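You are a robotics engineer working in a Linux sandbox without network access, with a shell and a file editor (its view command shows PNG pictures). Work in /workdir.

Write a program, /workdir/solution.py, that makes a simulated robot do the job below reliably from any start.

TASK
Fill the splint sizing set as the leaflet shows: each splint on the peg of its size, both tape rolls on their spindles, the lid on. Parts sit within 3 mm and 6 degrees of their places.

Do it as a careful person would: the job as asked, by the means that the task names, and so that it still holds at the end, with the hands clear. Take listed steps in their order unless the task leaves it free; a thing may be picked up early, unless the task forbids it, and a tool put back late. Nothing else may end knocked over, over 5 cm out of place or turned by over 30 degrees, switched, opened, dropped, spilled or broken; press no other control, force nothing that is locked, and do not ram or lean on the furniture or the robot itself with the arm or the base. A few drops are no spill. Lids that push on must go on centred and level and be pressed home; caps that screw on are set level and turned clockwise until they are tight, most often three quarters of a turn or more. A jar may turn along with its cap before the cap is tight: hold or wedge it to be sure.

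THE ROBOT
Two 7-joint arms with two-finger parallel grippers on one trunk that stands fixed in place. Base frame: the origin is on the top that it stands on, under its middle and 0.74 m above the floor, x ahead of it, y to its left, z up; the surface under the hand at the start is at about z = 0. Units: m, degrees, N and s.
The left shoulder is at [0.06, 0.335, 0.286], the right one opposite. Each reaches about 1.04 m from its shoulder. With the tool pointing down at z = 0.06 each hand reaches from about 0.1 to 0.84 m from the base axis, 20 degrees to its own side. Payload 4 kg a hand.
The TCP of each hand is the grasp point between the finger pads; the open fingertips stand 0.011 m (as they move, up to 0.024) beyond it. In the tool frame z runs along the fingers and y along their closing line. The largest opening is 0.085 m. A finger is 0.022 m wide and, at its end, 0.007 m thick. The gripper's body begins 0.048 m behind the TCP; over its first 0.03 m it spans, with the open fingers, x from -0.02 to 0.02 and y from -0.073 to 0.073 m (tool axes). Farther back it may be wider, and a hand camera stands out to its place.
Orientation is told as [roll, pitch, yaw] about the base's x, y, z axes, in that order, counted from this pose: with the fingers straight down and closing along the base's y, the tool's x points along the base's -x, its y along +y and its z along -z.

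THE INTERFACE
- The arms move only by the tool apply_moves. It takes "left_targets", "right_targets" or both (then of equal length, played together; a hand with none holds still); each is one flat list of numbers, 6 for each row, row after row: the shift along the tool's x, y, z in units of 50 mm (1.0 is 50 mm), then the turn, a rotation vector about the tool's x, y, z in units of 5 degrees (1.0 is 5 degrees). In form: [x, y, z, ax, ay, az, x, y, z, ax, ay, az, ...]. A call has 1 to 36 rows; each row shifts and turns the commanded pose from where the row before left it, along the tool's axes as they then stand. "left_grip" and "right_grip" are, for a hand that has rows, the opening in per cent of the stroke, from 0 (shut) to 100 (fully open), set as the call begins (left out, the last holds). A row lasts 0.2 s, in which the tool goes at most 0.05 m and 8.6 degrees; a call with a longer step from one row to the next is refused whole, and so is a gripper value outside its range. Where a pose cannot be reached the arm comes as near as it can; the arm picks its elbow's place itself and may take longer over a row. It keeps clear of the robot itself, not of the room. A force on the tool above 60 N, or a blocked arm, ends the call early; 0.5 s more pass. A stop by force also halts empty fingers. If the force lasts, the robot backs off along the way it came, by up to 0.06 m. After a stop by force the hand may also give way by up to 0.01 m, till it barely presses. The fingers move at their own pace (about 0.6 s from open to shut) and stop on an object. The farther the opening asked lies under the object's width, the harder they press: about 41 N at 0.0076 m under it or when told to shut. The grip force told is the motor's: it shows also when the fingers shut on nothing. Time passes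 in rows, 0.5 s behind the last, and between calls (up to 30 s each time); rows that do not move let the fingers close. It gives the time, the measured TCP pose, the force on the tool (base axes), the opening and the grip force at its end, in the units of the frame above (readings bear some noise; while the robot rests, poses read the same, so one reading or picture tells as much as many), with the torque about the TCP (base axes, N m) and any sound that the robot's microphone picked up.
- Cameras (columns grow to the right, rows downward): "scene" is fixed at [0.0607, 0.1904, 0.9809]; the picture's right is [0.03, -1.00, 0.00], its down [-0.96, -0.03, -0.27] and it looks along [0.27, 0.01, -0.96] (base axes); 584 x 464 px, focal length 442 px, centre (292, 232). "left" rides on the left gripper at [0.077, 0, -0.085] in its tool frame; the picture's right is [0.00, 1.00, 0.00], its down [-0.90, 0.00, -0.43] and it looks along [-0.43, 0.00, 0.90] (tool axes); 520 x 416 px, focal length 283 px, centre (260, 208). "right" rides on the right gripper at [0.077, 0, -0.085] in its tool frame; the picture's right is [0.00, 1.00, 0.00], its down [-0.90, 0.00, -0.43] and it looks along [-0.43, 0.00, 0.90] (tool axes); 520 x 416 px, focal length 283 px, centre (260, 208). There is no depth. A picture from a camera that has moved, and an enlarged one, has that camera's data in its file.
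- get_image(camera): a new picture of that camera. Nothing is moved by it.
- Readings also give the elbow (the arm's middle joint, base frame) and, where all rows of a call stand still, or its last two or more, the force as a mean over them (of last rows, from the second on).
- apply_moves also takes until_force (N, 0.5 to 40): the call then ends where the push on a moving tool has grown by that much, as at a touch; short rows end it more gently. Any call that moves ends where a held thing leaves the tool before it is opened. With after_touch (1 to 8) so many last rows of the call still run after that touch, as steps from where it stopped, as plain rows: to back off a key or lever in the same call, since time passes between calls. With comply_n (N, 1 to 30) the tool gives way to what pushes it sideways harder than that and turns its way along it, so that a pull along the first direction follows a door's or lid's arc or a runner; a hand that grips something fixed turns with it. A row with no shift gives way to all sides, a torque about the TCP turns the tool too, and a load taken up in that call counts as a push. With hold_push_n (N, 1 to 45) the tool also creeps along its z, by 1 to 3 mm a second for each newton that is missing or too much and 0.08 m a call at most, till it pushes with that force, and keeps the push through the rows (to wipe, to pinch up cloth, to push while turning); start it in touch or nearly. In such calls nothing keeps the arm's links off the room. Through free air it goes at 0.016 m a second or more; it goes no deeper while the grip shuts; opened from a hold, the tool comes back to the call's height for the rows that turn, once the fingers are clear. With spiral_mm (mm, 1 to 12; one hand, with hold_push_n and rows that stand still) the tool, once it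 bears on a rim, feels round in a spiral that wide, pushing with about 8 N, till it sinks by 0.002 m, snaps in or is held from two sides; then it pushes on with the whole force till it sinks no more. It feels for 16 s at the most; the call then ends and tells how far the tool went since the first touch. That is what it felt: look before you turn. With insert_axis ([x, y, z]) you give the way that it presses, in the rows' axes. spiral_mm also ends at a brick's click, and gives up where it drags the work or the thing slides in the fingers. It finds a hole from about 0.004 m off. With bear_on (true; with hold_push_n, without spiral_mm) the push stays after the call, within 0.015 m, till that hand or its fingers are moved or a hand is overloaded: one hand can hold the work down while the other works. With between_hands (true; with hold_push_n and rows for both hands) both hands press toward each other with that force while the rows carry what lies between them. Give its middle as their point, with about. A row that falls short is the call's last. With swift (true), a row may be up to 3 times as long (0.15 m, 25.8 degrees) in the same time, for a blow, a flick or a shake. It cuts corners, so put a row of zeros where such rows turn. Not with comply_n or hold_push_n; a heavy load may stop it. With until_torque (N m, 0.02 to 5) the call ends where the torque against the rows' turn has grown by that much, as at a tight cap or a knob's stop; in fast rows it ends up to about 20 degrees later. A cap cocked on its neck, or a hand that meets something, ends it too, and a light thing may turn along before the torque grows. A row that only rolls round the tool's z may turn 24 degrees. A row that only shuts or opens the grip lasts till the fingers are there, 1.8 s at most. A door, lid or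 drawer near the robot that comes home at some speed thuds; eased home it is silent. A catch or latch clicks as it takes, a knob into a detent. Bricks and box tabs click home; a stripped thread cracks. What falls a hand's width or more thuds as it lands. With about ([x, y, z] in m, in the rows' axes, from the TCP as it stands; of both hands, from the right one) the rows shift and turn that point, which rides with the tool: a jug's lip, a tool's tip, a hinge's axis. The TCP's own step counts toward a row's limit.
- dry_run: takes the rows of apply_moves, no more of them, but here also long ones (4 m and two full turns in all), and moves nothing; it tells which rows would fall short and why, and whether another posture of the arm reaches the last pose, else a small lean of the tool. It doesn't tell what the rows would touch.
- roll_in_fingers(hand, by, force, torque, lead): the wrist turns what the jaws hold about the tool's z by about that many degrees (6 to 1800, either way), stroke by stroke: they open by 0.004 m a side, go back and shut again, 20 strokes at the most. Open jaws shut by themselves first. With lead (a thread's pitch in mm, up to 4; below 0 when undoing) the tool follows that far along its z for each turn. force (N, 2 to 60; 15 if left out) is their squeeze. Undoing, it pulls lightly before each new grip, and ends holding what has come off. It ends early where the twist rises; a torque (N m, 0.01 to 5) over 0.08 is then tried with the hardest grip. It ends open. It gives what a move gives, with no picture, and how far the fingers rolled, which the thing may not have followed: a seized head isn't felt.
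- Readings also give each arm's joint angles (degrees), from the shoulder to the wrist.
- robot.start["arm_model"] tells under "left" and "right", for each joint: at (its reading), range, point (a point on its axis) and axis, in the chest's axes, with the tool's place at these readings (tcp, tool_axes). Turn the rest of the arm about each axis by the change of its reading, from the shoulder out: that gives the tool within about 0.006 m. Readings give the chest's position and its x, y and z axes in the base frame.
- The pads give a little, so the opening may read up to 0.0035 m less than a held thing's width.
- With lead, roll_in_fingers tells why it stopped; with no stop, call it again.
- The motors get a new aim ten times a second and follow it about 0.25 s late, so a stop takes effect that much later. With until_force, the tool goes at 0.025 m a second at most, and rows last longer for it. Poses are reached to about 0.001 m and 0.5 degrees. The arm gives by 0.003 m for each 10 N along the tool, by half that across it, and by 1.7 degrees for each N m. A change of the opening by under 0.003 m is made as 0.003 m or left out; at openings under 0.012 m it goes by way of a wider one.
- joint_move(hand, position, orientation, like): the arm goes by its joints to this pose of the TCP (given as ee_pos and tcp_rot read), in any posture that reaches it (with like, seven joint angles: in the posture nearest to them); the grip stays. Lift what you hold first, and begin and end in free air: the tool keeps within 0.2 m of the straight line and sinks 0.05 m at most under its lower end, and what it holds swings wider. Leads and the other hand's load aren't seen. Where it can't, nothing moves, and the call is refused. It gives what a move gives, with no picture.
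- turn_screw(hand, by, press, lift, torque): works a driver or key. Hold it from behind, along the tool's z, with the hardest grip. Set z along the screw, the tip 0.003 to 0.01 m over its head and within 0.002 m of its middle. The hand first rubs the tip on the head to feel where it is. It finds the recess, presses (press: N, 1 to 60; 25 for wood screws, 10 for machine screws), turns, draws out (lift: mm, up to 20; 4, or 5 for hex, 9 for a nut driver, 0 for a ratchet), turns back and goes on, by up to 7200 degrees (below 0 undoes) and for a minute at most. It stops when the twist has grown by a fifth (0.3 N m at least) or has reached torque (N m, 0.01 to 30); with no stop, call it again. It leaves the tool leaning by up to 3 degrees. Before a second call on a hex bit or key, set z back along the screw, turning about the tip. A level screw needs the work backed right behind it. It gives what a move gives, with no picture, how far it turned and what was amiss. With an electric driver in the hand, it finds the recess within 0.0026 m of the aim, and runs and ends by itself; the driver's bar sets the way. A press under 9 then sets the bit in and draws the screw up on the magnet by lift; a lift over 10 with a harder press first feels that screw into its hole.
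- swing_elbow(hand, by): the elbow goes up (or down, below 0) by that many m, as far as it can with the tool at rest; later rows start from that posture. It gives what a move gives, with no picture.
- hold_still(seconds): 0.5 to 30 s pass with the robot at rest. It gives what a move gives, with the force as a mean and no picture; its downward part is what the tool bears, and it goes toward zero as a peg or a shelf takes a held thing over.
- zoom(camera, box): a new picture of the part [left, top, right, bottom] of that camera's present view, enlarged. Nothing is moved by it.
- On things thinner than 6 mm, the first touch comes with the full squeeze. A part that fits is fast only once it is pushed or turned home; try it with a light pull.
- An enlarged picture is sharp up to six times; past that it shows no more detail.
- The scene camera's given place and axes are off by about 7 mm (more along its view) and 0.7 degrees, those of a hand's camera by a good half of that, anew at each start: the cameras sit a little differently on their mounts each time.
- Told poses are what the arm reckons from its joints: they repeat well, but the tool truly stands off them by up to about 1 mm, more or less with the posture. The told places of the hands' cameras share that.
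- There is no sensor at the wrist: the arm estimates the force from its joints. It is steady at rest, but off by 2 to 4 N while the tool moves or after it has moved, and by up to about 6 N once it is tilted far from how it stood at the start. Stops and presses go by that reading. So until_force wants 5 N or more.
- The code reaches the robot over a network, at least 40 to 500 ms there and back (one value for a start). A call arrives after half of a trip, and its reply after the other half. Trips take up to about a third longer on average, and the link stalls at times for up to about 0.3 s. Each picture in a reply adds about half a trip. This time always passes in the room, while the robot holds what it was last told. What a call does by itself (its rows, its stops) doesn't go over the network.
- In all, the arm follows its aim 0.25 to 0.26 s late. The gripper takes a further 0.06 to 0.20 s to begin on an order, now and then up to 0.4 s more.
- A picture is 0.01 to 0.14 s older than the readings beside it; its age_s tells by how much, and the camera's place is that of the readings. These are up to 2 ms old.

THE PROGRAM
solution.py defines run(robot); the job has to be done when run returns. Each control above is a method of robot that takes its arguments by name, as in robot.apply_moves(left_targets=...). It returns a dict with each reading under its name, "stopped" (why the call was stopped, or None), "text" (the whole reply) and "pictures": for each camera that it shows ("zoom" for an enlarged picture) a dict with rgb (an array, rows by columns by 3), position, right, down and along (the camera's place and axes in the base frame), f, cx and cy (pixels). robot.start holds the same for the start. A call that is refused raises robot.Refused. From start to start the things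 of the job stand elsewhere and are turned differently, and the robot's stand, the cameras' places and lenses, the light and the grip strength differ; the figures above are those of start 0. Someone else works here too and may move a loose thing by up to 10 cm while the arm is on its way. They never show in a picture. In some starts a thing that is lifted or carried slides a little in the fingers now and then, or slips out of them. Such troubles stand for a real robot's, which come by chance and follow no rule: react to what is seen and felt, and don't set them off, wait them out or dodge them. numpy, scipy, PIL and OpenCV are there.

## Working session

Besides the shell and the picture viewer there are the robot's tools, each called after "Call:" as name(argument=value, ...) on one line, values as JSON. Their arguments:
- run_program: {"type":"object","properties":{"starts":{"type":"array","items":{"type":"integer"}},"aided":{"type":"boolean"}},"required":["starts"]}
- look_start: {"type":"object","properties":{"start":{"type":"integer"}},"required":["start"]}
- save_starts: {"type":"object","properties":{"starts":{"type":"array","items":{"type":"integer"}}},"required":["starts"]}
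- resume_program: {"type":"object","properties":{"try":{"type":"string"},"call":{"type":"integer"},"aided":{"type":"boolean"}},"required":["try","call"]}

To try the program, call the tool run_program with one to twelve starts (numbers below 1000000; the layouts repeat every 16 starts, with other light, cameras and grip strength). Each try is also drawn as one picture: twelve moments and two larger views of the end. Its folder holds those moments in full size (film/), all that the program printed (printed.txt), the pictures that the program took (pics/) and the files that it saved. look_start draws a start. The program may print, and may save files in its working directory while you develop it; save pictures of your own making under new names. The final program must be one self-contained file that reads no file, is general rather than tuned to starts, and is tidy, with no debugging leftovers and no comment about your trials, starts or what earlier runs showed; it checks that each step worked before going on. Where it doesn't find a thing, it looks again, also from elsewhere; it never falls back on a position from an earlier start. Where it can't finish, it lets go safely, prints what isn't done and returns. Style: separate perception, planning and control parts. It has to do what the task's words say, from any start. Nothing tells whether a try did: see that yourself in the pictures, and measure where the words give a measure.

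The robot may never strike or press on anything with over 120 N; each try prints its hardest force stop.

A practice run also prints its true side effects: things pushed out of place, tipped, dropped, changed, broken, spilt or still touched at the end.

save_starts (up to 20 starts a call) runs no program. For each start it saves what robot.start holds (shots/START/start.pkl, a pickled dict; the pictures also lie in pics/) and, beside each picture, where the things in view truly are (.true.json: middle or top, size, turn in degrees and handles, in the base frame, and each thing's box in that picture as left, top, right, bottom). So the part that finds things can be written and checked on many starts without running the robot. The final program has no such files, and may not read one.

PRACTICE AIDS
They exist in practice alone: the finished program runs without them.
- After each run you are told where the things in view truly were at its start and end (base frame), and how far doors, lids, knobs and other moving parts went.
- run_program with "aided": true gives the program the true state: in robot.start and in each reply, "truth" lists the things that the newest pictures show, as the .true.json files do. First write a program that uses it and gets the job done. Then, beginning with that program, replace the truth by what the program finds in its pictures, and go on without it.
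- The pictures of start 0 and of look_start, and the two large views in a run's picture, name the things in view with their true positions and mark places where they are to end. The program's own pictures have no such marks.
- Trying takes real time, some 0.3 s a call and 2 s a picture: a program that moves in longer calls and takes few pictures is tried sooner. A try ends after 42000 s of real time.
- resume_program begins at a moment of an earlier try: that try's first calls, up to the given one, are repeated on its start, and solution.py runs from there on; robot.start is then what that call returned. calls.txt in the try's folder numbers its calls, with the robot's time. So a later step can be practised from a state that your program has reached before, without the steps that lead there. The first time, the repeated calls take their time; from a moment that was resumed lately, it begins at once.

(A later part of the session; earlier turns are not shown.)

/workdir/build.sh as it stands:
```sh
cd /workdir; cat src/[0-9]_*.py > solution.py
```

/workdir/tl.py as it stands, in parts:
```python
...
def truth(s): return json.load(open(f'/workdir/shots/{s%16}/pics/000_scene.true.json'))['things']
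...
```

```bash
cd /workdir; cat src/2_perception.py
```

```text
# ======================================================================================
# PERCEPTION
# ======================================================================================

# Colours are measured against the green table, which takes out each camera's cast and gain:
# name -> (hue, hue tolerance, least and most saturation, least and most log brightness).
TABLE_TINT = np.array([-0.19, -0.11])
COLOURS = {
    "red": (-4, 21, 0.45, 9, -9, 9), "orange": (-48, 18, 0.5, 9, -9, 9),
    "yellow": (-83, 16, 0.55, 9, -9, 9), "green": (-145, 22, 0.47, 9, -9, 9),
    "blue": (127, 22, 0.42, 9, -9, 9), "purple": (62, 28, 0.33, 9, -9, 9),
    "black": (0, 180, 0, 0.17, -9, -0.6), "white": (0, 180, 0, 0.11, -0.7, 9),
    "tape": (-60, 48, 0.08, 0.45, -1.4, 9), "skin": (-42, 28, 0.12, 0.42, -0.8, 9),
    "navy": (110, 22, 0.16, 0.62, -9, -0.2), "glass": (165, 35, 0.06, 0.26, -0.7, 0.5),
    "table": (-148, 22, 0.12, 0.4, -9, 9), "paper": (0, 180, 0, 0.13, -0.55, 9),
    "carton": (-66, 14, 0.33, 0.85, -1.2, 9),
}


def log_colour(rgb):
    """Log ratios of red and of blue to green, and log of green."""
    log = np.log(rgb + 4)
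    return np.stack([log[..., 0] - log[..., 1], log[..., 2] - log[..., 1], log[..., 1]], -1)


class Camera:
    """What has been learnt of one camera: how it sits on its mount, and the table's colour."""

    def __init__(self):
        self.mount = np.eye(4)
        self.calibrated = False
        self.table = np.array([-0.19, -0.15, 5.0])

    def learn_table(self, views):
        pixels = np.concatenate([log_colour(view.smooth[::4, ::4]).reshape(-1, 3) for view in views])
        green = pixels[(pixels[:, 0] + pixels[:, 1] < -0.2) & (pixels[:, 0] < -0.04) & (pixels[:, 2] > 4)]
        if len(green) > 200:
            self.table = np.median(green, 0)


class View:
    """One picture with its camera's geometry and the robot's own parts that hide some of it."""

    def __init__(self, picture, camera, robot_solids=()):
        self.camera = camera
        self.robot_solids = list(robot_solids)
        self.smooth = cv2.GaussianBlur(np.asarray(picture["rgb"], np.float32), (0, 0), 0.8)
        self.size = np.array(self.smooth.shape[1::-1])
        self.focal = picture["f"]
        self.centre = np.array([picture["cx"], picture["cy"]]) - 0.5
        self.told = frame(picture["position"])
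        axes = np.column_stack([picture["right"], picture["down"], picture["along"]])
        self.told[:3, :3] = Rotation.from_matrix(axes).as_matrix()

    @property
    def pose(self):
        return self.told @ self.camera.mount

    @property
    def eye(self):
        return self.pose[:3, 3]

    def local(self, points):
        pose = self.pose
        return (np.asarray(points) - pose[:3, 3]) @ pose[:3, :3]

    def project(self, points):
        local = self.local(points)
        return self.centre + self.focal * local[..., :2] / np.maximum(local[..., 2:], 0.004)

    def on_level(self, pixel, height):
        """Where a pixel's ray meets a level plane, or None if it does not."""
        ray = self.pose[:3, :3] @ np.append((pixel - self.centre) / self.focal, 1)
        return self.eye + ray * (height - self.eye[2]) / ray[2] if ray[2] < -0.15 else None

    def scale(self, point):
        """Pixels to the metre at a point."""
        return self.focal / max(self.local(point)[2], 0.02)

    def contains(self, pixels, border=0):
        return ((pixels >= border) & (pixels <= self.size - 1 - border)).all(-1)

    def sample(self, image, pixels):
        flat = pixels.reshape(-1, 2).clip(-10, 5000).astype(np.float32)
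        padded = np.resize(flat, (len(flat) // 512 + 1, 512, 2))
        values = cv2.remap(image, padded, None, cv2.INTER_LINEAR, borderMode=cv2.BORDER_REPLICATE)
        return values.reshape(-1, *image.shape[2:])[:len(flat)].reshape(pixels.shape[:-1] + image.shape[2:])

    def outline(self, solid):
        return cv2.convexHull(self.project(solid.points).astype(np.float32))[:, 0]

    def cover(self, solids, grow=0):
        """Mask of the pixels that the solids cover."""
        mask = np.zeros(self.size[::-1], np.uint8)
        for solid in solids:
            if self.local(solid.points)[:, 2].max() > 0.02:
                cv2.fillConvexPoly(mask, np.round(self.outline(solid)).astype(np.int32), 1)
        return cv2.dilate(mask, np.ones((2 * grow + 1,) * 2, np.uint8)) if grow else mask

    def robot_mask(self):
        return self.cover(self.robot_solids, 2 if self.camera.calibrated else 8)

    @cached_property
    def tint(self):
        """Hue, saturation and log brightness of every pixel."""
        colour = log_colour(self.smooth) - self.camera.table.astype(np.float32)
        a, b = colour[..., 0] + TABLE_TINT[0], colour[..., 1] + TABLE_TINT[1]
        return np.degrees(np.arctan2(b, a)), np.hypot(a, b), colour[..., 2]

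    def colour_mask(self, name):
        centre, tolerance, weak, strong, dark, bright = COLOURS[name]
        hue, saturation, level = self.tint
        return ((np.abs(wrap(hue - centre)) <= tolerance) & (saturation >= weak) & (saturation <= strong)
                & (level >= dark) & (level <= bright)).astype(np.float32)

    @cached_property
    def gradients(self):
        return [cv2.Sobel(self.smooth, cv2.CV_32F, *order, ksize=1) / 2 for order in ((1, 0), (0, 1))]

    @cached_property
    def edge_floor(self):
        """Least slope that counts as an edge and not as grain."""
        return max(1.5, 2.5 * np.median(np.linalg.norm(self.gradients[0][::3, ::3], axis=-1)))

    def slope(self, pixels, normals):
        dx, dy = (self.sample(gradient, pixels) for gradient in self.gradients)
        return np.linalg.norm(dx * normals[..., :1] + dy * normals[..., 1:], axis=-1)

    def find_edges(self, pixels, normals, reach):
        """Offset along each normal to the clearest edge nearby, and whether there is one."""
        steps = np.arange(-reach - 0.5, reach + 0.75, 0.5)
        slope = self.slope(pixels[:, None] + steps[:, None] * normals[:, None], normals[:, None])
        before, middle, after = slope[:, :-2], slope[:, 1:-1], slope[:, 2:]
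        peaks = (middle >= before) & (middle >= after) & (middle > self.edge_floor)
        merit = peaks * np.sqrt(middle) * np.exp(-0.5 * (steps[1:-1] / reach) ** 2)
        rows, best = np.arange(len(pixels)), merit.argmax(1)
        a, b, c = before[rows, best], middle[rows, best], after[rows, best]
        fine = np.clip(0.5 * (a - c) / np.minimum(a - 2 * b + c, -1e-6), -1, 1)
        return steps[1:-1][best] + 0.5 * fine, peaks.any(1)

    def best_shift(self, pixels, normals, reach):
        """The shift of a whole outline that lays it best on the picture's edges."""
        steps = np.linspace(-reach, reach, 2 * int(min(reach / 1.2, 20)) + 1)
        shifts = np.stack(np.meshgrid(steps, steps), -1).reshape(-1, 2)
        every = max(1, len(pixels) // 120)
        slope = self.slope(pixels[::every] + shifts[:, None], normals[::every])
        return shifts[np.minimum(slope, 5 * self.edge_floor).mean(1).argmax()]


# ---- fitting a shape's outline to the edges in pictures --------------------------------

@dataclass
class Fit:
    pose: np.ndarray
    support: float
    seen: float


def outline_samples(view, solids, hidden, see_through=False):
    """Visible points on the solids' outlines, their normals in the picture, and the share seen."""
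    points, normals, total = [np.zeros((0, 3))], [np.zeros((0, 2))], 0
    ranges = [np.linalg.norm(solid.points.mean(0) - view.eye) for solid in solids]
    large = [np.ptp(solid.points, axis=0).max() > 0.1 for solid in solids]
    order = sorted(range(len(solids)), key=lambda k: (
        large[k], -solids[k].points[:, 2].mean() if large[k] else ranges[k] - solids[k].flat))
    hidden = hidden.copy()
    for solid in (solids[k] for k in order):
        if view.local(solid.points)[:, 2].min() < 0.01:
            continue
        pixels = view.project(solid.points)
        first = cv2.convexHull(pixels.astype(np.float32), returnPoints=False)[:, 0]
        second = np.roll(first, -1)
        sides = pixels[second] - pixels[first]
        lengths = np.linalg.norm(sides, axis=1) + 1e-9
        ends = np.concatenate([[0], np.cumsum(lengths)])
        along = np.arange(0, ends[-1], np.clip(ends[-1] / 60, 1.5, 5))
        side = np.searchsorted(ends, along, "right") - 1
        share = ((along - ends[side]) / lengths[side])[:, None]
        spots = solid.points[first[side]] * (1 - share) + solid.points[second[side]] * share
        pixels = view.project(spots)
        visible = view.contains(pixels, 4) & (view.sample(hidden, pixels) == 0)
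        total += len(spots)
        points.append(spots[visible])
        normals.append((sides[side, ::-1] * (1, -1) / lengths[side, None])[visible])
        if not solid.flat and not see_through:
            hidden |= view.cover([solid], 2)
    points = np.concatenate(points)
    return points, np.concatenate(normals), len(points) / max(total, 1)


def nearer(view, solids, point):
    """Those of the solids that could hide something at a point."""
    lines = point + np.linspace(0.02, 1, 60)[:, None] * (view.eye - point)
    return [solid for solid in solids
            if (gaps := solid.distance(lines, 0.2)).argmin() > 0 or gaps[0] < 0]


def fit_outline(views, shape, pose, shift, turn, reach, blockers=(), axes=None, search=0.0):
    """Refines a pose. `shift` and `turn` are how far it may be off along and about `axes`,
    `reach` is how far edges are sought at first, and `search` how far the whole outline."""
    axes = np.eye(3) if axes is None else axes
    middle = np.concatenate([solid.points for solid in shape]).mean(0)
    spread = np.concatenate([np.broadcast_to(shift, 3), np.radians(np.broadcast_to(turn, 3))]) + 1e-7
    masks = [view.robot_mask() | view.cover(nearer(view, blockers, carry(pose, middle)), 3) for view in views]
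    total, support, seen = np.zeros(6), 0.0, 0.0
    stages = [None] * bool(search) + [1.0, 1.0, 0.6, 0.4, 0.25, 0.15, 0.0, 0.0]
    for stage in stages:
        pivot, solids = carry(pose, middle), placed(shape, pose)
        rows, offsets, widths, shares = [], [], [], []
        for view, mask in zip(views, masks):
            points, normals, share = outline_samples(view, solids, mask)
            shares.append(share)
            if len(points) < 8:
                continue
            pixels, local = view.project(points), view.local(points)
            width = max(2.5, (stage or 0) * reach * view.scale(pivot))
            if stage is None:
                offset = normals @ view.best_shift(pixels, normals, max(3, search * view.scale(pivot)))
            else:
                offset, found = view.find_edges(pixels, normals, width)
                offset = np.where(found, offset, np.nan)
            depth = local[:, 2:]
            pull = np.hstack([normals, -(normals * local[:, :2]).sum(1, keepdims=True) / depth])
            pull = (view.focal / depth * pull) @ view.pose[:3, :3].T
            rows.append(np.hstack([pull @ axes, np.cross(points - pivot, pull) @ axes]))
            offsets.append(offset)
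            widths.append(np.full(len(points), width))
        if not rows:
            return Fit(pose, 0.0, 0.0)
        rows, offsets, widths = np.concatenate(rows), np.concatenate(offsets), np.concatenate(widths)
        found = ~np.isnan(offsets)
        step = robust_step(rows[found], offsets[found], widths[found] / 4, total, spread)
        total += step
        pose = frame(pivot) @ twist(axes @ step[:3], axes @ step[3:]) @ frame(-pivot) @ pose
        support = np.count_nonzero(np.abs(offsets[found] - rows[found] @ step) < 1.0) / len(offsets)
        seen = max(shares)
    return Fit(pose, support, seen)


def robust_step(rows, offsets, widths, so_far, spread):
    """Least-squares step that discounts stray edges and is drawn back to the first guess."""
    step, prior = np.zeros(6), 1 / spread ** 2
    for ease in (4, 2, 1, 1, 1):
        weights = 1 / (1 + ((offsets - rows @ step) / (ease * widths)) ** 2) ** 2
        step = np.linalg.solve((rows.T * weights) @ rows + np.diag(prior),
                               (rows.T * weights) @ offsets - prior * so_far)
    return step


def fit_stand(views, world, guess=None, reach=3 * MM, search=0.0, free=False, blockers=()):
    """The stand's pose; `free` lets its height and tilt take up an uncalibrated camera's error."""
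    guess = world.stand if guess is None else guess
    level = frame((*guess[:2, 3], 0), yaw_of(guess))
    on_it = [part for part in world.parts if part.seated and part.kind != "lid"]
    shape = [BASE_SHAPE, PLATE_SHAPE] + [post for k, post in enumerate(POST_SHAPES)
                                         if all(part.post != k for part in on_it)]
    shape += [part.shape[0].at(part.seat) for part in on_it]
    shift, turn = ((0.02, 0.02, 4 * MM), (0.5, 0.5, 5)) if free else ((0.02, 0.02, 0.1 * MM), (0.02, 0.02, 5))
    others = world.fixtures() + world.part_solids(without=on_it + [world.lid]) + list(blockers)
    return fit_outline(views, shape, level, shift, turn, reach, others, search=search)


def calibrate_mount(camera, views, poses):
    """Finds the mount that makes several views of the stand agree; returns the stand's pose."""
    marks = np.array([(x, y, z) for x in (-0.1, 0.1) for y in (-0.05, 0.05) for z in (0.02, 0.05)])
    measured = [view.local(carry(pose, marks)) for view, pose in zip(views, poses)]
    first = frame((*poses[0][:2, 3], 0), yaw_of(poses[0]))

    def unpack(x):
        return twist(x[:3], x[3:6]), first @ frame((x[6], x[7], 0), np.degrees(x[8]))

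    def misfit(x):
        mount, stand = unpack(x)
        errors = [carry(view.told @ mount, local) - carry(stand, marks) for view, local in zip(views, measured)]
        return np.concatenate([np.ravel(errors) / (1.2 * MM), x[:3] / (3 * MM), x[3:6] / np.radians(0.3)])

    camera.mount, stand = unpack(least_squares(misfit, np.zeros(9), x_scale=0.001).x)
    camera.calibrated = True
    return stand


# ---- finding the large things: colour votes of all views on a grid over the table ----------

class Votes:
    """For each cell of the table and a height, the share of views that see a colour there."""
    CELL = 5 * MM
    CORNER = np.array([-0.3, -0.7])
    COUNT = (280, 320)

    def __init__(self, views):
        self.views = views
        self.open = [1 - view.robot_mask().astype(np.float32) for view in views]
        self.masks, self.maps = {}, {}

    def level(self, colour, height):
        if colour not in self.masks:
            self.masks[colour] = [np.dstack([view.colour_mask(colour) * free, free])
                                  for view, free in zip(self.views, self.open)]
        if (colour, height) not in self.maps:
            cells = np.moveaxis(np.indices(self.COUNT), 0, -1) * self.CELL + self.CORNER
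            points = np.dstack([cells, np.full(self.COUNT, height)])
            tally = np.zeros(self.COUNT + (2,), np.float32)
            for view, mask in zip(self.views, self.masks[colour]):
                pixels = view.project(points)
                steep = view.eye[2] - height > 0.45 * np.linalg.norm(cells - view.eye[:2], axis=-1)
                tally += view.sample(mask, pixels) * (view.contains(pixels) & steep)[..., None]
            self.maps[colour, height] = tally[..., 0] / (tally[..., 1] + 0.3)
        return self.maps[colour, height]

    def search(self, marks, period, step=3):
        """Best level pose for marks (x, y, z in mm, colour, weight), and its score."""
        pad, best = 60, (-np.inf, None)
        maps = {key: np.pad(self.level(key[0], key[1] * MM), pad) for key in {(m[3], m[2]) for m in marks}}
        spots = np.array([(m[0], m[1], 0) for m in marks]) * MM
        for yaw in range(0, period, step):
            score = np.zeros(self.COUNT, np.float32)
            cells = np.round(carry(frame(yaw=yaw), spots)[:, :2] / self.CELL).astype(int) + pad
            for (i, j), (_, _, z, colour, weight) in zip(cells, marks):
                score += weight * maps[colour, z][i:i + self.COUNT[0], j:j + self.COUNT[1]]
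            if score.max() > best[0]:
                cell = np.array(np.unravel_index(score.argmax(), self.COUNT))
                best = score.max(), frame((*(self.CORNER + cell * self.CELL), 0), yaw)
        return best[1], best[0] / sum(max(m[4], 0) for m in marks)

    def cartons(self):
        """Boxes round the large patches of cardboard."""
        patches = ndimage.binary_opening(self.level("carton", 0.07) > 0.7, np.ones((9, 9)))
        labels, count = ndimage.label(patches)
        boxes = []
        for k in range(1, count + 1):
            corners = cv2.boxPoints(cv2.minAreaRect(np.argwhere(labels == k).astype(np.float32)))
            corners = self.CORNER + corners * self.CELL
            boxes.append(Solid([(x, y, z) for x, y in corners for z in (0, 0.135)]))
        return boxes


def border(half_x, half_y, spacing):
    xs = np.linspace(-half_x, half_x, round(2 * half_x / spacing) + 1)
    ys = np.linspace(-half_y, half_y, round(2 * half_y / spacing) + 1)
    return [(x, y) for x in xs for y in (-half_y, half_y)] + [(x, y) for x in (-half_x, half_x) for y in ys[1:-1]]


def stand_marks(world):
    marks = [(x, y, 22, "white", 1) for x, y in border(117, 53, 26)]
    marks += [(x, y, 22, "white", -1) for x, y in border(131, 67, 28)]
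    for part in world.parts[:-1]:
        x, y = part.seat[:2, 3] / MM
        if part.seated:
            marks.append((x, y, 44, part.colour, 2))
        else:
            marks.append((x, y, 44, "skin", 3 if part.kind == "splint" else -3))
    return marks


def lid_marks():
    marks = [(x, 0, 85, "navy", 5) for x in range(-28, 29, 8)]
    marks += [(x, y, 85, "navy", -2) for x, y in border(46, 20, 20)]
    return marks + [(x, y, 70, "glass", 0.7) for x, y in border(115, 50, 35)]


def leaflet_marks():
    marks = []
    for rise in (8, 40, 100, 160, 220):
        y = LEAFLET_FRONT + LEAFLET_RUN * rise / LEAFLET_RISE
        marks += [(x, y, rise, "paper", 1) for x in (-203, -190, -120, -40, 40, 120, 190, 203)]
        marks += [(x, y, rise, "paper", -1.5) for x in (-219, 219)]
    marks += [(x, LEAFLET_FRONT - 8, 0, "paper", -1) for x in range(-200, 201, 40)]
    marks += [(x, y, 0, "table", 0.5) for x in (-190, 190) for y in (LEAFLET_FRONT - 12, LEAFLET_FRONT - 30)]
    return marks


def find_leaflet(votes):
    pose, score = votes.search(leaflet_marks(), 360, 2)
    return pose if score > 0.3 else None


def find_stand(votes, world):
    pose, score = votes.search(stand_marks(world), 360)
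    return pose if score > 0.35 else None


def find_lid(votes):
    pose, score = votes.search(lid_marks(), 180)
    return pose if score > 0.35 else None


def fit_lid(views, world, guess, reach=3 * MM, search=0.0, free=False):
    """The lid's pose: first from its dark handle, then with its faint walls as well."""
    shift, turn = ((0.02, 0.02, 0.01), (5, 5, 5)) if free else ((0.02, 0.02, 0.1 * MM), (0.02, 0.02, 5))
    handle = fit_outline(views, LID_SHAPE[1:], guess, shift, turn, reach, search=search)
    whole = fit_outline(views, LID_SHAPE, handle.pose, shift, turn, 1.5 * MM, world.fixtures())
    return Fit(whole.pose, handle.support, handle.seen)


# ---- finding splints and rolls ------------------------------------------------------------

@dataclass
class Sighting:
    pose: np.ndarray
    middle: np.ndarray
    score: float


def resting_pose(part, middle, lying=None):
    """A part on the table with its middle over a point: upright, or lying with its top towards a heading."""
    if lying is None:
        return frame((*middle[:2], 0))
    return frame((*middle[:2], part.width / 2), lying, 90) @ frame(-UP * part.height / 2)


def sightings(view, part, world, fallen=False):
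    """Places in one picture that have the part's colour and outline, the best first."""
    known = view.robot_mask() | view.cover(world.fixtures() + world.stand_solids(), 2)
    if part.colour == "black" and world.lid.pose is not None:
        known |= view.cover(placed(LID_SHAPE[1:], world.lid.pose), 2)
    mask = view.colour_mask(part.colour) * (1 - known)
    labels, _ = ndimage.label(cv2.morphologyEx(mask, cv2.MORPH_CLOSE, np.ones((3, 3))))
    found = []
    for k, (rows, columns) in enumerate(ndimage.find_objects(labels), 1):
        pixel = np.array([columns.start + columns.stop - 1, rows.start + rows.stop - 1]) / 2
        point = view.on_level(pixel, part.height / 2)
        if point is None or np.linalg.norm(point - view.eye) > 2.6:
            continue
        area = np.count_nonzero(labels[rows, columns] == k) / (view.scale(point) ** 2 * part.width * part.height)
        if not 0.25 < area < 6:
            continue
        headings = [None] + (list(range(0, 360, 15)) if fallen else [])
        matches = [match_outline(view, part, mask, known, (rows, columns), point, lying) for lying in headings]
        found += [match for match in matches if match.score > 0.35]
    return sorted(found, key=lambda match: -match.score)


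def match_outline(view, part, mask, unknown, patch, point, lying):
    """Slides the part's silhouette over a coloured patch: colour inside counts, colour round it against."""
    pose = resting_pose(part, point, lying)
    middle = carry(pose, UP * part.height / 2)
    anchor = view.project(middle)
    outline = view.outline(part.shape[0].at(pose)) - anchor
    rim = max(2, int(3 * MM * view.scale(middle)))
    half = int(min(np.abs(outline).max(), 300)) + rim + 1
    inside = np.zeros((2 * half + 1,) * 2, np.uint8)
    cv2.fillConvexPoly(inside, np.round(outline + half).astype(np.int32), 1)
    ring = cv2.dilate(inside, cv2.getStructuringElement(cv2.MORPH_ELLIPSE, (2 * rim + 1,) * 2)) - inside
    kernel = (inside / inside.sum() - ring / ring.sum()).astype(np.float32)
    rows, columns = patch
    window = np.s_[rows.start:rows.stop + 2 * half, columns.start:columns.stop + 2 * half]
    field = np.pad(mask + 0.3 * unknown.astype(np.float32), half, constant_values=0.3)[window]
    _, score, _, corner = cv2.minMaxLoc(cv2.matchTemplate(field, kernel, cv2.TM_CCORR))
    best = view.on_level(np.add(corner, (columns.start, rows.start)), middle[2])
    if best is None:
        return Sighting(pose, middle, 0.0)
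    return Sighting(resting_pose(part, best, lying), best, score / (0.7 if part.kind == "roll" else 1))


def fit_resting(views, part, world, guess, reach=2 * MM, search=0.0, loose=0.1 * MM):
    """Refines the pose of a splint or roll that rests on the table or on the stand."""
    turn = (0.01, 0.01, 0.01 if tilt_of(guess) < 20 else 10)
    others = world.fixtures() + world.part_solids(without=[part, world.lid])
    return fit_outline(views, part.shape, guess, (0.01, 0.01, loose), turn, reach, others, search=search)


def candidates(views, part, world, fallen=False):
    """Sightings whose outline is borne out by edges, merged over the views, the likeliest first."""
    merged = []
    for view in views:
        tried = []
        for match in sightings(view, part, world, fallen)[:12 if fallen else 5]:
            if sum(np.linalg.norm(match.middle - other) < 0.02 for other in tried) >= (4 if fallen else 1):
                continue
            tried.append(match.middle)
            fit = fit_outline([view], part.shape[:1], match.pose, (0.01, 0.01, 1 * MM), 0.01, 2 * MM)
            if fit.support < 0.5 or fit.seen < 0.4:
                continue
            middle = carry(fit.pose, UP * part.height / 2)
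            sharpness = min(1.0, view.scale(middle) * part.width / 20)
            merged.append(Sighting(fit.pose, middle, match.score * fit.support * sharpness))
    result = []
    for match in sorted(merged, key=lambda match: -match.score):
        same = [other for other in result if np.linalg.norm(other.middle - match.middle) < 0.03]
        if same:
            same[0].score += match.score
        else:
            result.append(match)
    return sorted(result, key=lambda match: -match.score)


def spin_scores(view, part, pose, blockers=()):
    """For each degree that a splint may be turned from `pose`: how well its window and vents show there."""
    heights, radii = part.profile
    hidden = view.robot_mask() | view.cover(nearer(view, blockers, carry(pose, UP * part.height / 2)), 3)
    image = np.log(view.smooth + 8)
    spins = np.radians(np.arange(360.0))[:, None]

    def read(angles, levels):
        """Colour and visibility of spots on the wall, for every spin."""
        around = spins + angles - np.pi / 2
        radius = np.interp(levels, heights, radii)
        outward = np.stack([np.cos(around), np.sin(around), np.zeros_like(around)], -1)
        points = carry(pose, outward * radius[:, None] + levels[:, None] * UP)
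        sight = view.eye - points
        normals = (outward + 0.2 * (levels > heights[1])[:, None] * UP) @ pose[:3, :3].T
        facing = (normals * sight).sum(-1) / np.linalg.norm(sight, axis=-1)
        pixels = view.project(points)
        shown = view.contains(pixels, 2) & (view.sample(hidden, pixels) == 0)
        return view.sample(image, pixels), np.clip((facing - 0.08) / 0.25, 0, 1) * shown

    def window(grow):
        t = np.radians(np.linspace(-25, 205, 24))
        levels = 0.69 * part.height + ((6.2 + 0.73 * part.post) * MM + grow) * np.sin(t)
        across = ((4.6 + 0.5 * part.post) * MM + grow) * np.cos(t)
        return read(np.arcsin(across / np.interp(levels, heights, radii)), levels)

    def vents(aside):
        angles = np.repeat([-np.pi / 2, np.pi / 2], 3) + aside / radii[0]
        return read(angles, np.tile([8, 16, 24], 2) * MM)

    def evidence(contrast, weight):
        return (weight * (np.tanh(contrast / 0.25) - 0.3)).sum(1)

    score = np.zeros(360)
    for gap in (0.35 * MM, 0.7 * MM):
        (inner, seen_inner), (outer, seen_outer) = window(-gap), window(gap)
        score += 0.5 * evidence(np.abs(outer - inner).max(-1), np.minimum(seen_inner, seen_outer))
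    (left, seen_left), (right, seen_right) = vents(-1.9 * MM), vents(1.9 * MM)
    for aside in (-0.7 * MM, 0, 0.7 * MM):
        hole, _ = vents(aside)
        contrast = np.minimum(np.abs(left - hole).max(-1), np.abs(right - hole).max(-1))
        score += evidence(contrast, np.minimum(seen_left, seen_right))
    return score


def best_spin(scores):
    """The spin that the scores single out, or None if they leave it open."""
    scores = ndimage.gaussian_filter1d(scores, 1.0, mode="wrap")
    best = int(scores.argmax())
    offsets = wrap(np.arange(360.0) - best)
    if scores[best] < 2.0 or scores[best] - scores[np.abs(offsets) > 25].max() < 1.8:
        return None
    weights = np.maximum(scores - 0.8 * scores[best], 0) * (np.abs(offsets) < 10)
    return best + weights @ offsets / weights.sum()
```

```bash
cd /workdir; cat tl.py; cat t7.py; cat xlib.py; cat mont.py; ls runs
```

```text
import json,glob,time,sys,pickle,numpy as np
from PIL import Image
import solution as S
np.set_printoptions(precision=4,suppress=True,linewidth=170)
def pic(f):
    j=json.load(open(f[:-4]+'.json'));j['rgb']=np.array(Image.open(f).convert('RGB'));return j
def toolof(p):
    c=S.View(p,S.Camera()).told;a=np.radians(25.53);M=np.eye(4);M[:3,:3]=np.array([[0,1,0],[-np.cos(a),0,-np.sin(a)],[-np.sin(a),0,np.cos(a)]]).T;M[:3,3]=S.CAMERA_IN_TOOL
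    return c@np.linalg.inv(M)
def view(p,cam,hand=True,w=85):
    if isinstance(p,str): p=pic(p)
    return S.View(p,cam,S.placed(S.hand_shape(w)[:7],toolof(p)) if hand else ())
def truth(s): return json.load(open(f'/workdir/shots/{s%16}/pics/000_scene.true.json'))['things']
def overlay(v,solids,sc=2):
    import cv2
    im=cv2.resize(v.smooth.clip(0,255).astype(np.uint8),None,fx=sc,fy=sc,interpolation=cv2.INTER_CUBIC)
    for s in solids: cv2.polylines(im,[np.round((v.outline(s)+.5)*sc-.5).astype(np.int32)],True,(255,0,255),1)
    return im
from tl import *
for d in sorted(glob.glob('runs/009_start*')):
    s=int(d.split('start')[1]);T=truth(s);t0=time.time();vs=[]
    for h in ('left','right'):
        c=S.Camera();a=[view(f,c) for f in sorted(glob.glob(d+f'/pics/*{h}.png'))];c.learn_table(a);vs+=a
    w=S.World();vo=S.Votes(vs);out=f'{s}:'
    for n,m,per in (('leaflet',S.leaflet_marks(),360),('stand',S.stand_marks(w),360),('lid',S.lid_marks(),180)):
        p,sc=vo.search(m,per,2 if n=='leaflet' else 3);t=[t for t in T if n in t['name']][0]
        out+=f" {n} {sc:.2f} {np.linalg.norm(p[:2,3]-t['centre'][:2])*1e3:.0f}mm {S.wrap(S.yaw_of(p)-t['yaw'],per):.0f}d"
        if n=='lid': w.lid.pose=p
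        else: setattr(w,n,p)
    w.cartons=vo.cartons();out+=' cartons '+str([c.points.mean(0)[:2].round(2).tolist() for c in w.cartons]);t1=time.time()
    print(out,round(t1-t0,1));out='   '
    for p in w.parts[:9]:
        ts=[t for t in T if p.colour in t['name']];cs=S.candidates(vs,p,w)
        out+=' '+p.colour+':'+','.join(f"{c.score:.1f}"+(f"/{e*1e3:.0f}" if (e:=min(np.linalg.norm(c.middle[:2]-t['centre'][:2]) for t in ts))<.02 else 'X') for c in cs[:4])
    print(out,round(time.time()-t1,1))
import numpy as np, time, pickle
from PIL import Image
from scipy.spatial.transform import Rotation as Rot
R0=np.diag([-1.,1,-1])
def RM(r,p,y): return Rot.from_euler('xyz',[r,p,y],degrees=True).as_matrix()@R0
class X:
    def __init__(s,robot):
        s.r=robot; s.last=robot.start
    def pose(s,h): return np.array(s.last[h+'_ee_pos']),RM(*s.last[h+'_tcp_rot'])
    def rows(s,h,p1,R1,step=0.045,ang=8):
        p0,Ra=s.pose(h)
        rv=Rot.from_matrix(Ra.T@R1).as_rotvec()
        n=int(max(1,np.ceil(np.linalg.norm(p1-p0)/step),np.ceil(np.degrees(np.linalg.norm(rv))/ang)))
        out=[];R=Ra
        for i in range(n):
            out+=list(R.T@(p1-p0)/n/0.05)+list(np.degrees(rv)/n/5)
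            R=R@Rot.from_rotvec(rv/n).as_matrix()
        return [float(v) for v in out]
    def go(s,h,p,rpy,grip=None,step=0.045,**kw):
        rows=s.rows(h,np.array(p,float),RM(*rpy),step)
        a={h+'_targets':rows}
        if grip is not None: a[h+'_grip']=grip
        s.last=s.r.apply_moves(**a,**kw)
        print('go',np.round(p,4),np.round(rpy,1),'->',s.last[h+'_ee_pos'],s.last[h+'_tcp_rot'],s.last[h+'_force'],s.last[h+'_gripper_width'],s.last[h+'_grasp_force'],s.last['stopped'],list(s.last['pictures']))
        return s.last
    def zoom_at(s,h,P,half,pic=None):
        c=pic or s.r.get_image(camera=h)['pictures'][h]
        d=np.array(P)-c['position']; z=d@c['along']
        u=c['cx']+c['f']*(d@c['right'])/z; v=c['cy']+c['f']*(d@c['down'])/z
        w=c['f']*half/z
        return s.r.zoom(camera=h,box=[int(max(0,u-w*1.25)),int(max(0,v-w)),int(min(520,u+w*1.25)),int(min(416,v+w))])['pictures']['zoom']
def truth(r,name):
    return [t for t in r['truth'] if name in t['name']]
def Rz(a): return Rot.from_euler('z',a,degrees=True).as_matrix()
def Ry(a): return Rot.from_euler('y',a,degrees=True).as_matrix()
def tool(yaw,lean=0,side=0): return Rz(yaw)@R0@Ry(lean)@Rot.from_euler('x',side,degrees=True).as_matrix()
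def rpy(R): return [float(v) for v in Rot.from_matrix(R@R0.T).as_euler('xyz',degrees=True)]
def ik(h,p,R):
    sg=1 if h=='left' else -1
    S=np.array([0.06,0.33*sg,0.286]); W=p-0.3095*R[:,2]; d=W-S; r=np.hypot(*d[:2]); D=np.linalg.norm(d)
    a,b=0.4208,0.3144
    q4=np.degrees(np.arccos(np.clip((D*D-a*a-b*b)/(2*a*b),-1,1)))
    q2=np.degrees(np.arctan2(r,d[2])-np.arctan2(b*np.sin(np.radians(q4)),a+b*np.cos(np.radians(q4))))
    az=np.degrees(np.arctan2(d[1],d[0]))
    M=(Rz(az)@Ry(q2+q4)).T@R@np.diag([-1.,-1,1])
    e=Rot.from_matrix(M).as_euler('ZYZ',degrees=True)
    return [float(v) for v in (-sg*az,q2,0,q4,sg*e[0],e[1],sg*e[2])]
def jm(x,h,p,R):
    p=np.array(p,float); q=ik(h,p,R); t=x.last['t']
    try:
        x.last=x.r.joint_move(hand=h,position=[float(v) for v in p],orientation=rpy(R),like=q)
    except x.r.Refused as e:
        print('refused',p,np.round(q),e); return False
    print('jm',h,p.round(3),np.round(q),'->',x.last[h+'_joint angles'],(np.array(x.last[h+'_ee_pos'])-p).round(4),round(x.last['t']-t,1))
    return True
def aim(P,dist,yaw,lean):
    R=tool(yaw,lean); al=R@np.array([-0.431,0,0.9023])
    return np.array(P)-dist*al-R@np.array([0.077,0,-0.085]),R
import sys
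from PIL import Image
def mont(files,out,cols,scale=1):
    ims=[Image.open(f).convert('RGB') for f in files]
    w=max(i.width for i in ims);h=max(i.height for i in ims)
    w=int(w*scale);h=int(h*scale)
    M=Image.new('RGB',(w*cols,h*((len(ims)+cols-1)//cols)))
    for k,i in enumerate(ims):
        M.paste(i.resize((int(i.width*scale),int(i.height*scale)),Image.LANCZOS),(w*(k%cols),h*(k//cols)))
    M.save(out)
if __name__=='__main__':
    mont(sys.argv[4:],sys.argv[1],int(sys.argv[2]),float(sys.argv[3]))
002_start1
003_start5
004_start5
005_start5
006_start1
007_start1
008_start1
009_start0
009_start10
009_start11
009_start12
009_start15
009_start2
009_start3
009_start5
009_start6
009_start7
009_start8
009_start9
```

```bash
cd /workdir; sed -i 's/along = np.arange(0, ends\[-1\], np.clip/along = np.arange(0, ends[-1] - 1e-6, np.clip/' src/2_perception.py; sh build.sh; nproc; time python3 t7.py
```

```text
2
0: leaflet 0.55 3mm 1d stand 0.75 4mm 1d lid 0.95 5mm -1d cartons [[0.26, -0.36], [0.76, 0.8], [0.83, 0.62]] 2.2
    black:3.6/9,0.2X green:5.5/9 blue:1.5/5 purple:1.8/5 red:1.6/9 orange:2.2/5 yellow:2.1/3 white:2.7/9,0.4X,0.2X,0.1X tape:5.0/9,3.0/3 1.4
10: leaflet 0.58 4mm -1d stand 0.74 10mm 1d lid 0.92 2mm -1d cartons [[0.26, -0.36], [0.7, 0.86], [0.82, 0.76], [0.93, 0.57]] 1.8
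    black:2.6/7 green:2.0/10 blue:1.2/4 purple:1.0/5 red:3.4/10 orange:1.7/7 yellow:1.3/8 white:2.4/2,0.3X,0.2X,0.1X tape:5.5/13,3.4/4 1.2
11: leaflet 0.51 10mm 1d stand 0.56 1mm -1d lid 0.82 3mm -2d cartons [[0.25, -0.37], [0.84, 0.68]] 1.8
    black:2.6/7,0.3X,0.2X,0.2X green:2.5/8 blue:1.8/8 purple:2.9/7 red:3.7/9 orange:1.4/9 yellow:3.9/10 white:2.2/7,0.4X,0.3X,0.2X tape:6.8/7,3.3/9 1.4
12: leaflet 0.51 793mm -178d stand 0.74 3mm -1d lid 0.91 0mm 3d cartons [[-0.06, -0.27], [0.77, -0.28]] 2.0
    black:0.9/8 green:6.0/8 blue:4.4/6 purple:2.0/9 red:2.5/7 orange:2.7/6,0.1X yellow:1.8/6 white:2.4/8,0.3X,0.2X,0.2X tape:4.8/10,4.7/8,0.9X,0.3X 1.4
15: leaflet 0.57 9mm -2d stand 0.80 3mm 0d lid 0.95 1mm -1d cartons [[0.22, -0.34], [0.82, 0.8], [0.88, 0.62], [0.87, 0.33], [0.94, 0.5]] 1.9
    black:1.9/4 green:5.1/5 blue:1.7/5 purple:1.2/5 red:2.8/4 orange:1.6/6 yellow:1.4/3 white:2.1/6,0.3X,0.1X,0.1X tape:3.6/5,1.1/7 1.2
2: leaflet 0.56 9mm 1d stand 0.84 2mm 0d lid 0.95 4mm -3d cartons [[0.27, -0.35], [0.68, 0.86], [0.79, 0.77], [0.87, 0.61]] 1.9
    black:3.3/2 green:3.5/4 blue:3.5/2 purple:2.2/2 red:2.9/2 orange:1.4/2 yellow:1.3/1 white:3.0/3,0.5X,0.1X,0.1X tape:3.5/6,3.1/3 1.3
3: leaflet 0.70 11mm 2d stand 0.70 4mm 1d lid 0.91 3mm 7d cartons [[0.62, 0.48], [0.84, -0.17], [0.83, 0.4]] 1.8
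    black:0.3/11 green:0.2/15 blue:2.3/5,0.1X purple:2.9/6 red:2.2/5 orange:3.3/7 yellow:1.3/5 white:0.3/5,0.1X,0.1X,0.1X tape:3.0/12,1.4/12,0.3X 1.0
5: leaflet 0.55 7mm 1d stand 0.88 2mm 0d lid 0.94 3mm -2d cartons [[0.26, -0.36], [0.8, 0.73]] 1.7
    black:2.1/2,0.3X green:4.6/2 blue:3.6/2 purple:1.5/3 red:4.0/2 orange:2.5/2 yellow:1.7/3 white:1.1/3,0.2X,0.1X,0.1X tape:4.2/4,1.8/3 1.1
6: leaflet 0.54 8mm -2d stand 0.78 5mm -1d lid 0.91 5mm 0d cartons [[0.27, -0.35], [0.77, 0.83], [0.88, 0.63]] 1.8
    black:3.6/9,0.3X green:4.0/5 blue:2.0/8 purple:2.1/7 red:3.6/6 orange:1.0/13,0.1X yellow:1.6/9 white:2.3/4,0.4X,0.2X,0.2X tape:5.4/8,3.3/6 1.2
7: leaflet 0.70 1mm 1d stand 0.94 0mm -1d lid 0.94 1mm 4d cartons [[0.2, -0.36], [0.71, 0.83], [0.83, 0.64], [0.82, -0.24]] 1.9
    black:2.2/6,0.3X,0.2X green:5.2/2 blue:3.1/2 purple:1.0/3 red:2.9/4 orange:1.9/2 yellow:1.2/2 white:2.3/5,0.2X,0.2X,0.1X tape:4.1/2,3.4/3 1.3
8: leaflet 0.58 2mm 1d stand 0.91 3mm -1d lid 0.95 4mm 6d cartons [[0.26, -0.37], [0.63, 0.81], [0.8, 0.67]] 2.0
    black:4.1/3 green:2.8/4 blue:2.6/5 purple:3.4/3 red:2.8/2 orange:2.9/3 yellow:1.5/5 white:2.0/4,0.4X,0.2X,0.2X tape:5.7/4,3.0/5,0.5X 1.5
9: leaflet 0.64 3mm 1d stand 0.85 1mm -0d lid 0.94 2mm 6d cartons [[0.27, -0.36], [0.81, 0.72]] 2.2
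    black:1.7/1,0.3X,0.3X green:1.4/4 blue:1.8/1 purple:0.7/4 red:3.5/3 orange:1.2/1 yellow:2.1/5 white:2.7/4,0.1X,0.1X tape:4.4/5,3.8/3 1.3
real	0m38.926s
user	0m37.994s
sys	0m0.831s
```

View /workdir/start0/pics/000_scene.png

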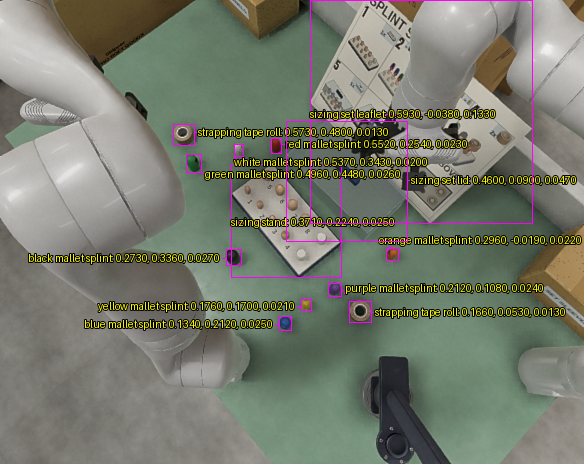

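```bash
cd /workdir; python3 mont.py v/a.png 4 0.75 runs/009_start12/pics/*.png; python3 mont.py v/b.png 4 0.75 runs/009_start3/pics/*.png; python3 -c "
from tl import *
for s in (12,3):
    print([(t['name'][:10],t['centre'][:2],t['yaw']) for t in truth(s)])
"
```

```text
[('sizing sta', [0.35, 0.188], 64.0), ('white mall', [0.572, 0.069], 161.0), ('yellow mal', [0.192, 0.238], -24.0), ('orange mal', [0.19, 0.032], 13.0), ('red mallet', [0.583, -0.106], -112.0), ('purple mal', [0.041, -0.082], -98.0), ('blue malle', [0.222, -0.013], -169.0), ('green mall', [0.505, 0.057], 168.0), ('black mall', [0.701, 0.112], 94.0), ('strapping ', [0.633, 0.145], -91.0), ('strapping ', [0.127, 0.002], 17.0), ('sizing set', [0.35, -0.11], 180.0), ('sizing set', [0.356, -0.294], 178.0)]
[('sizing sta', [0.214, -0.056], -43.0), ('white mall', [0.05, 0.196], 129.0), ('yellow mal', [0.328, -0.311], 66.0), ('orange mal', [0.47, -0.062], 30.0), ('red mallet', [0.291, -0.225], -70.0), ('purple mal', [0.373, -0.174], 132.0), ('blue malle', [0.256, -0.269], 119.0), ('green mall', [-0.012, 0.138], 96.0), ('black mall', [0.039, -0.113], -101.0), ('strapping ', [0.047, 0.101], -106.0), ('strapping ', [0.176, -0.253], -127.0), ('sizing set', [0.332, 0.042], -46.0), ('sizing set', [0.5, 0.13], -46.0)]
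```

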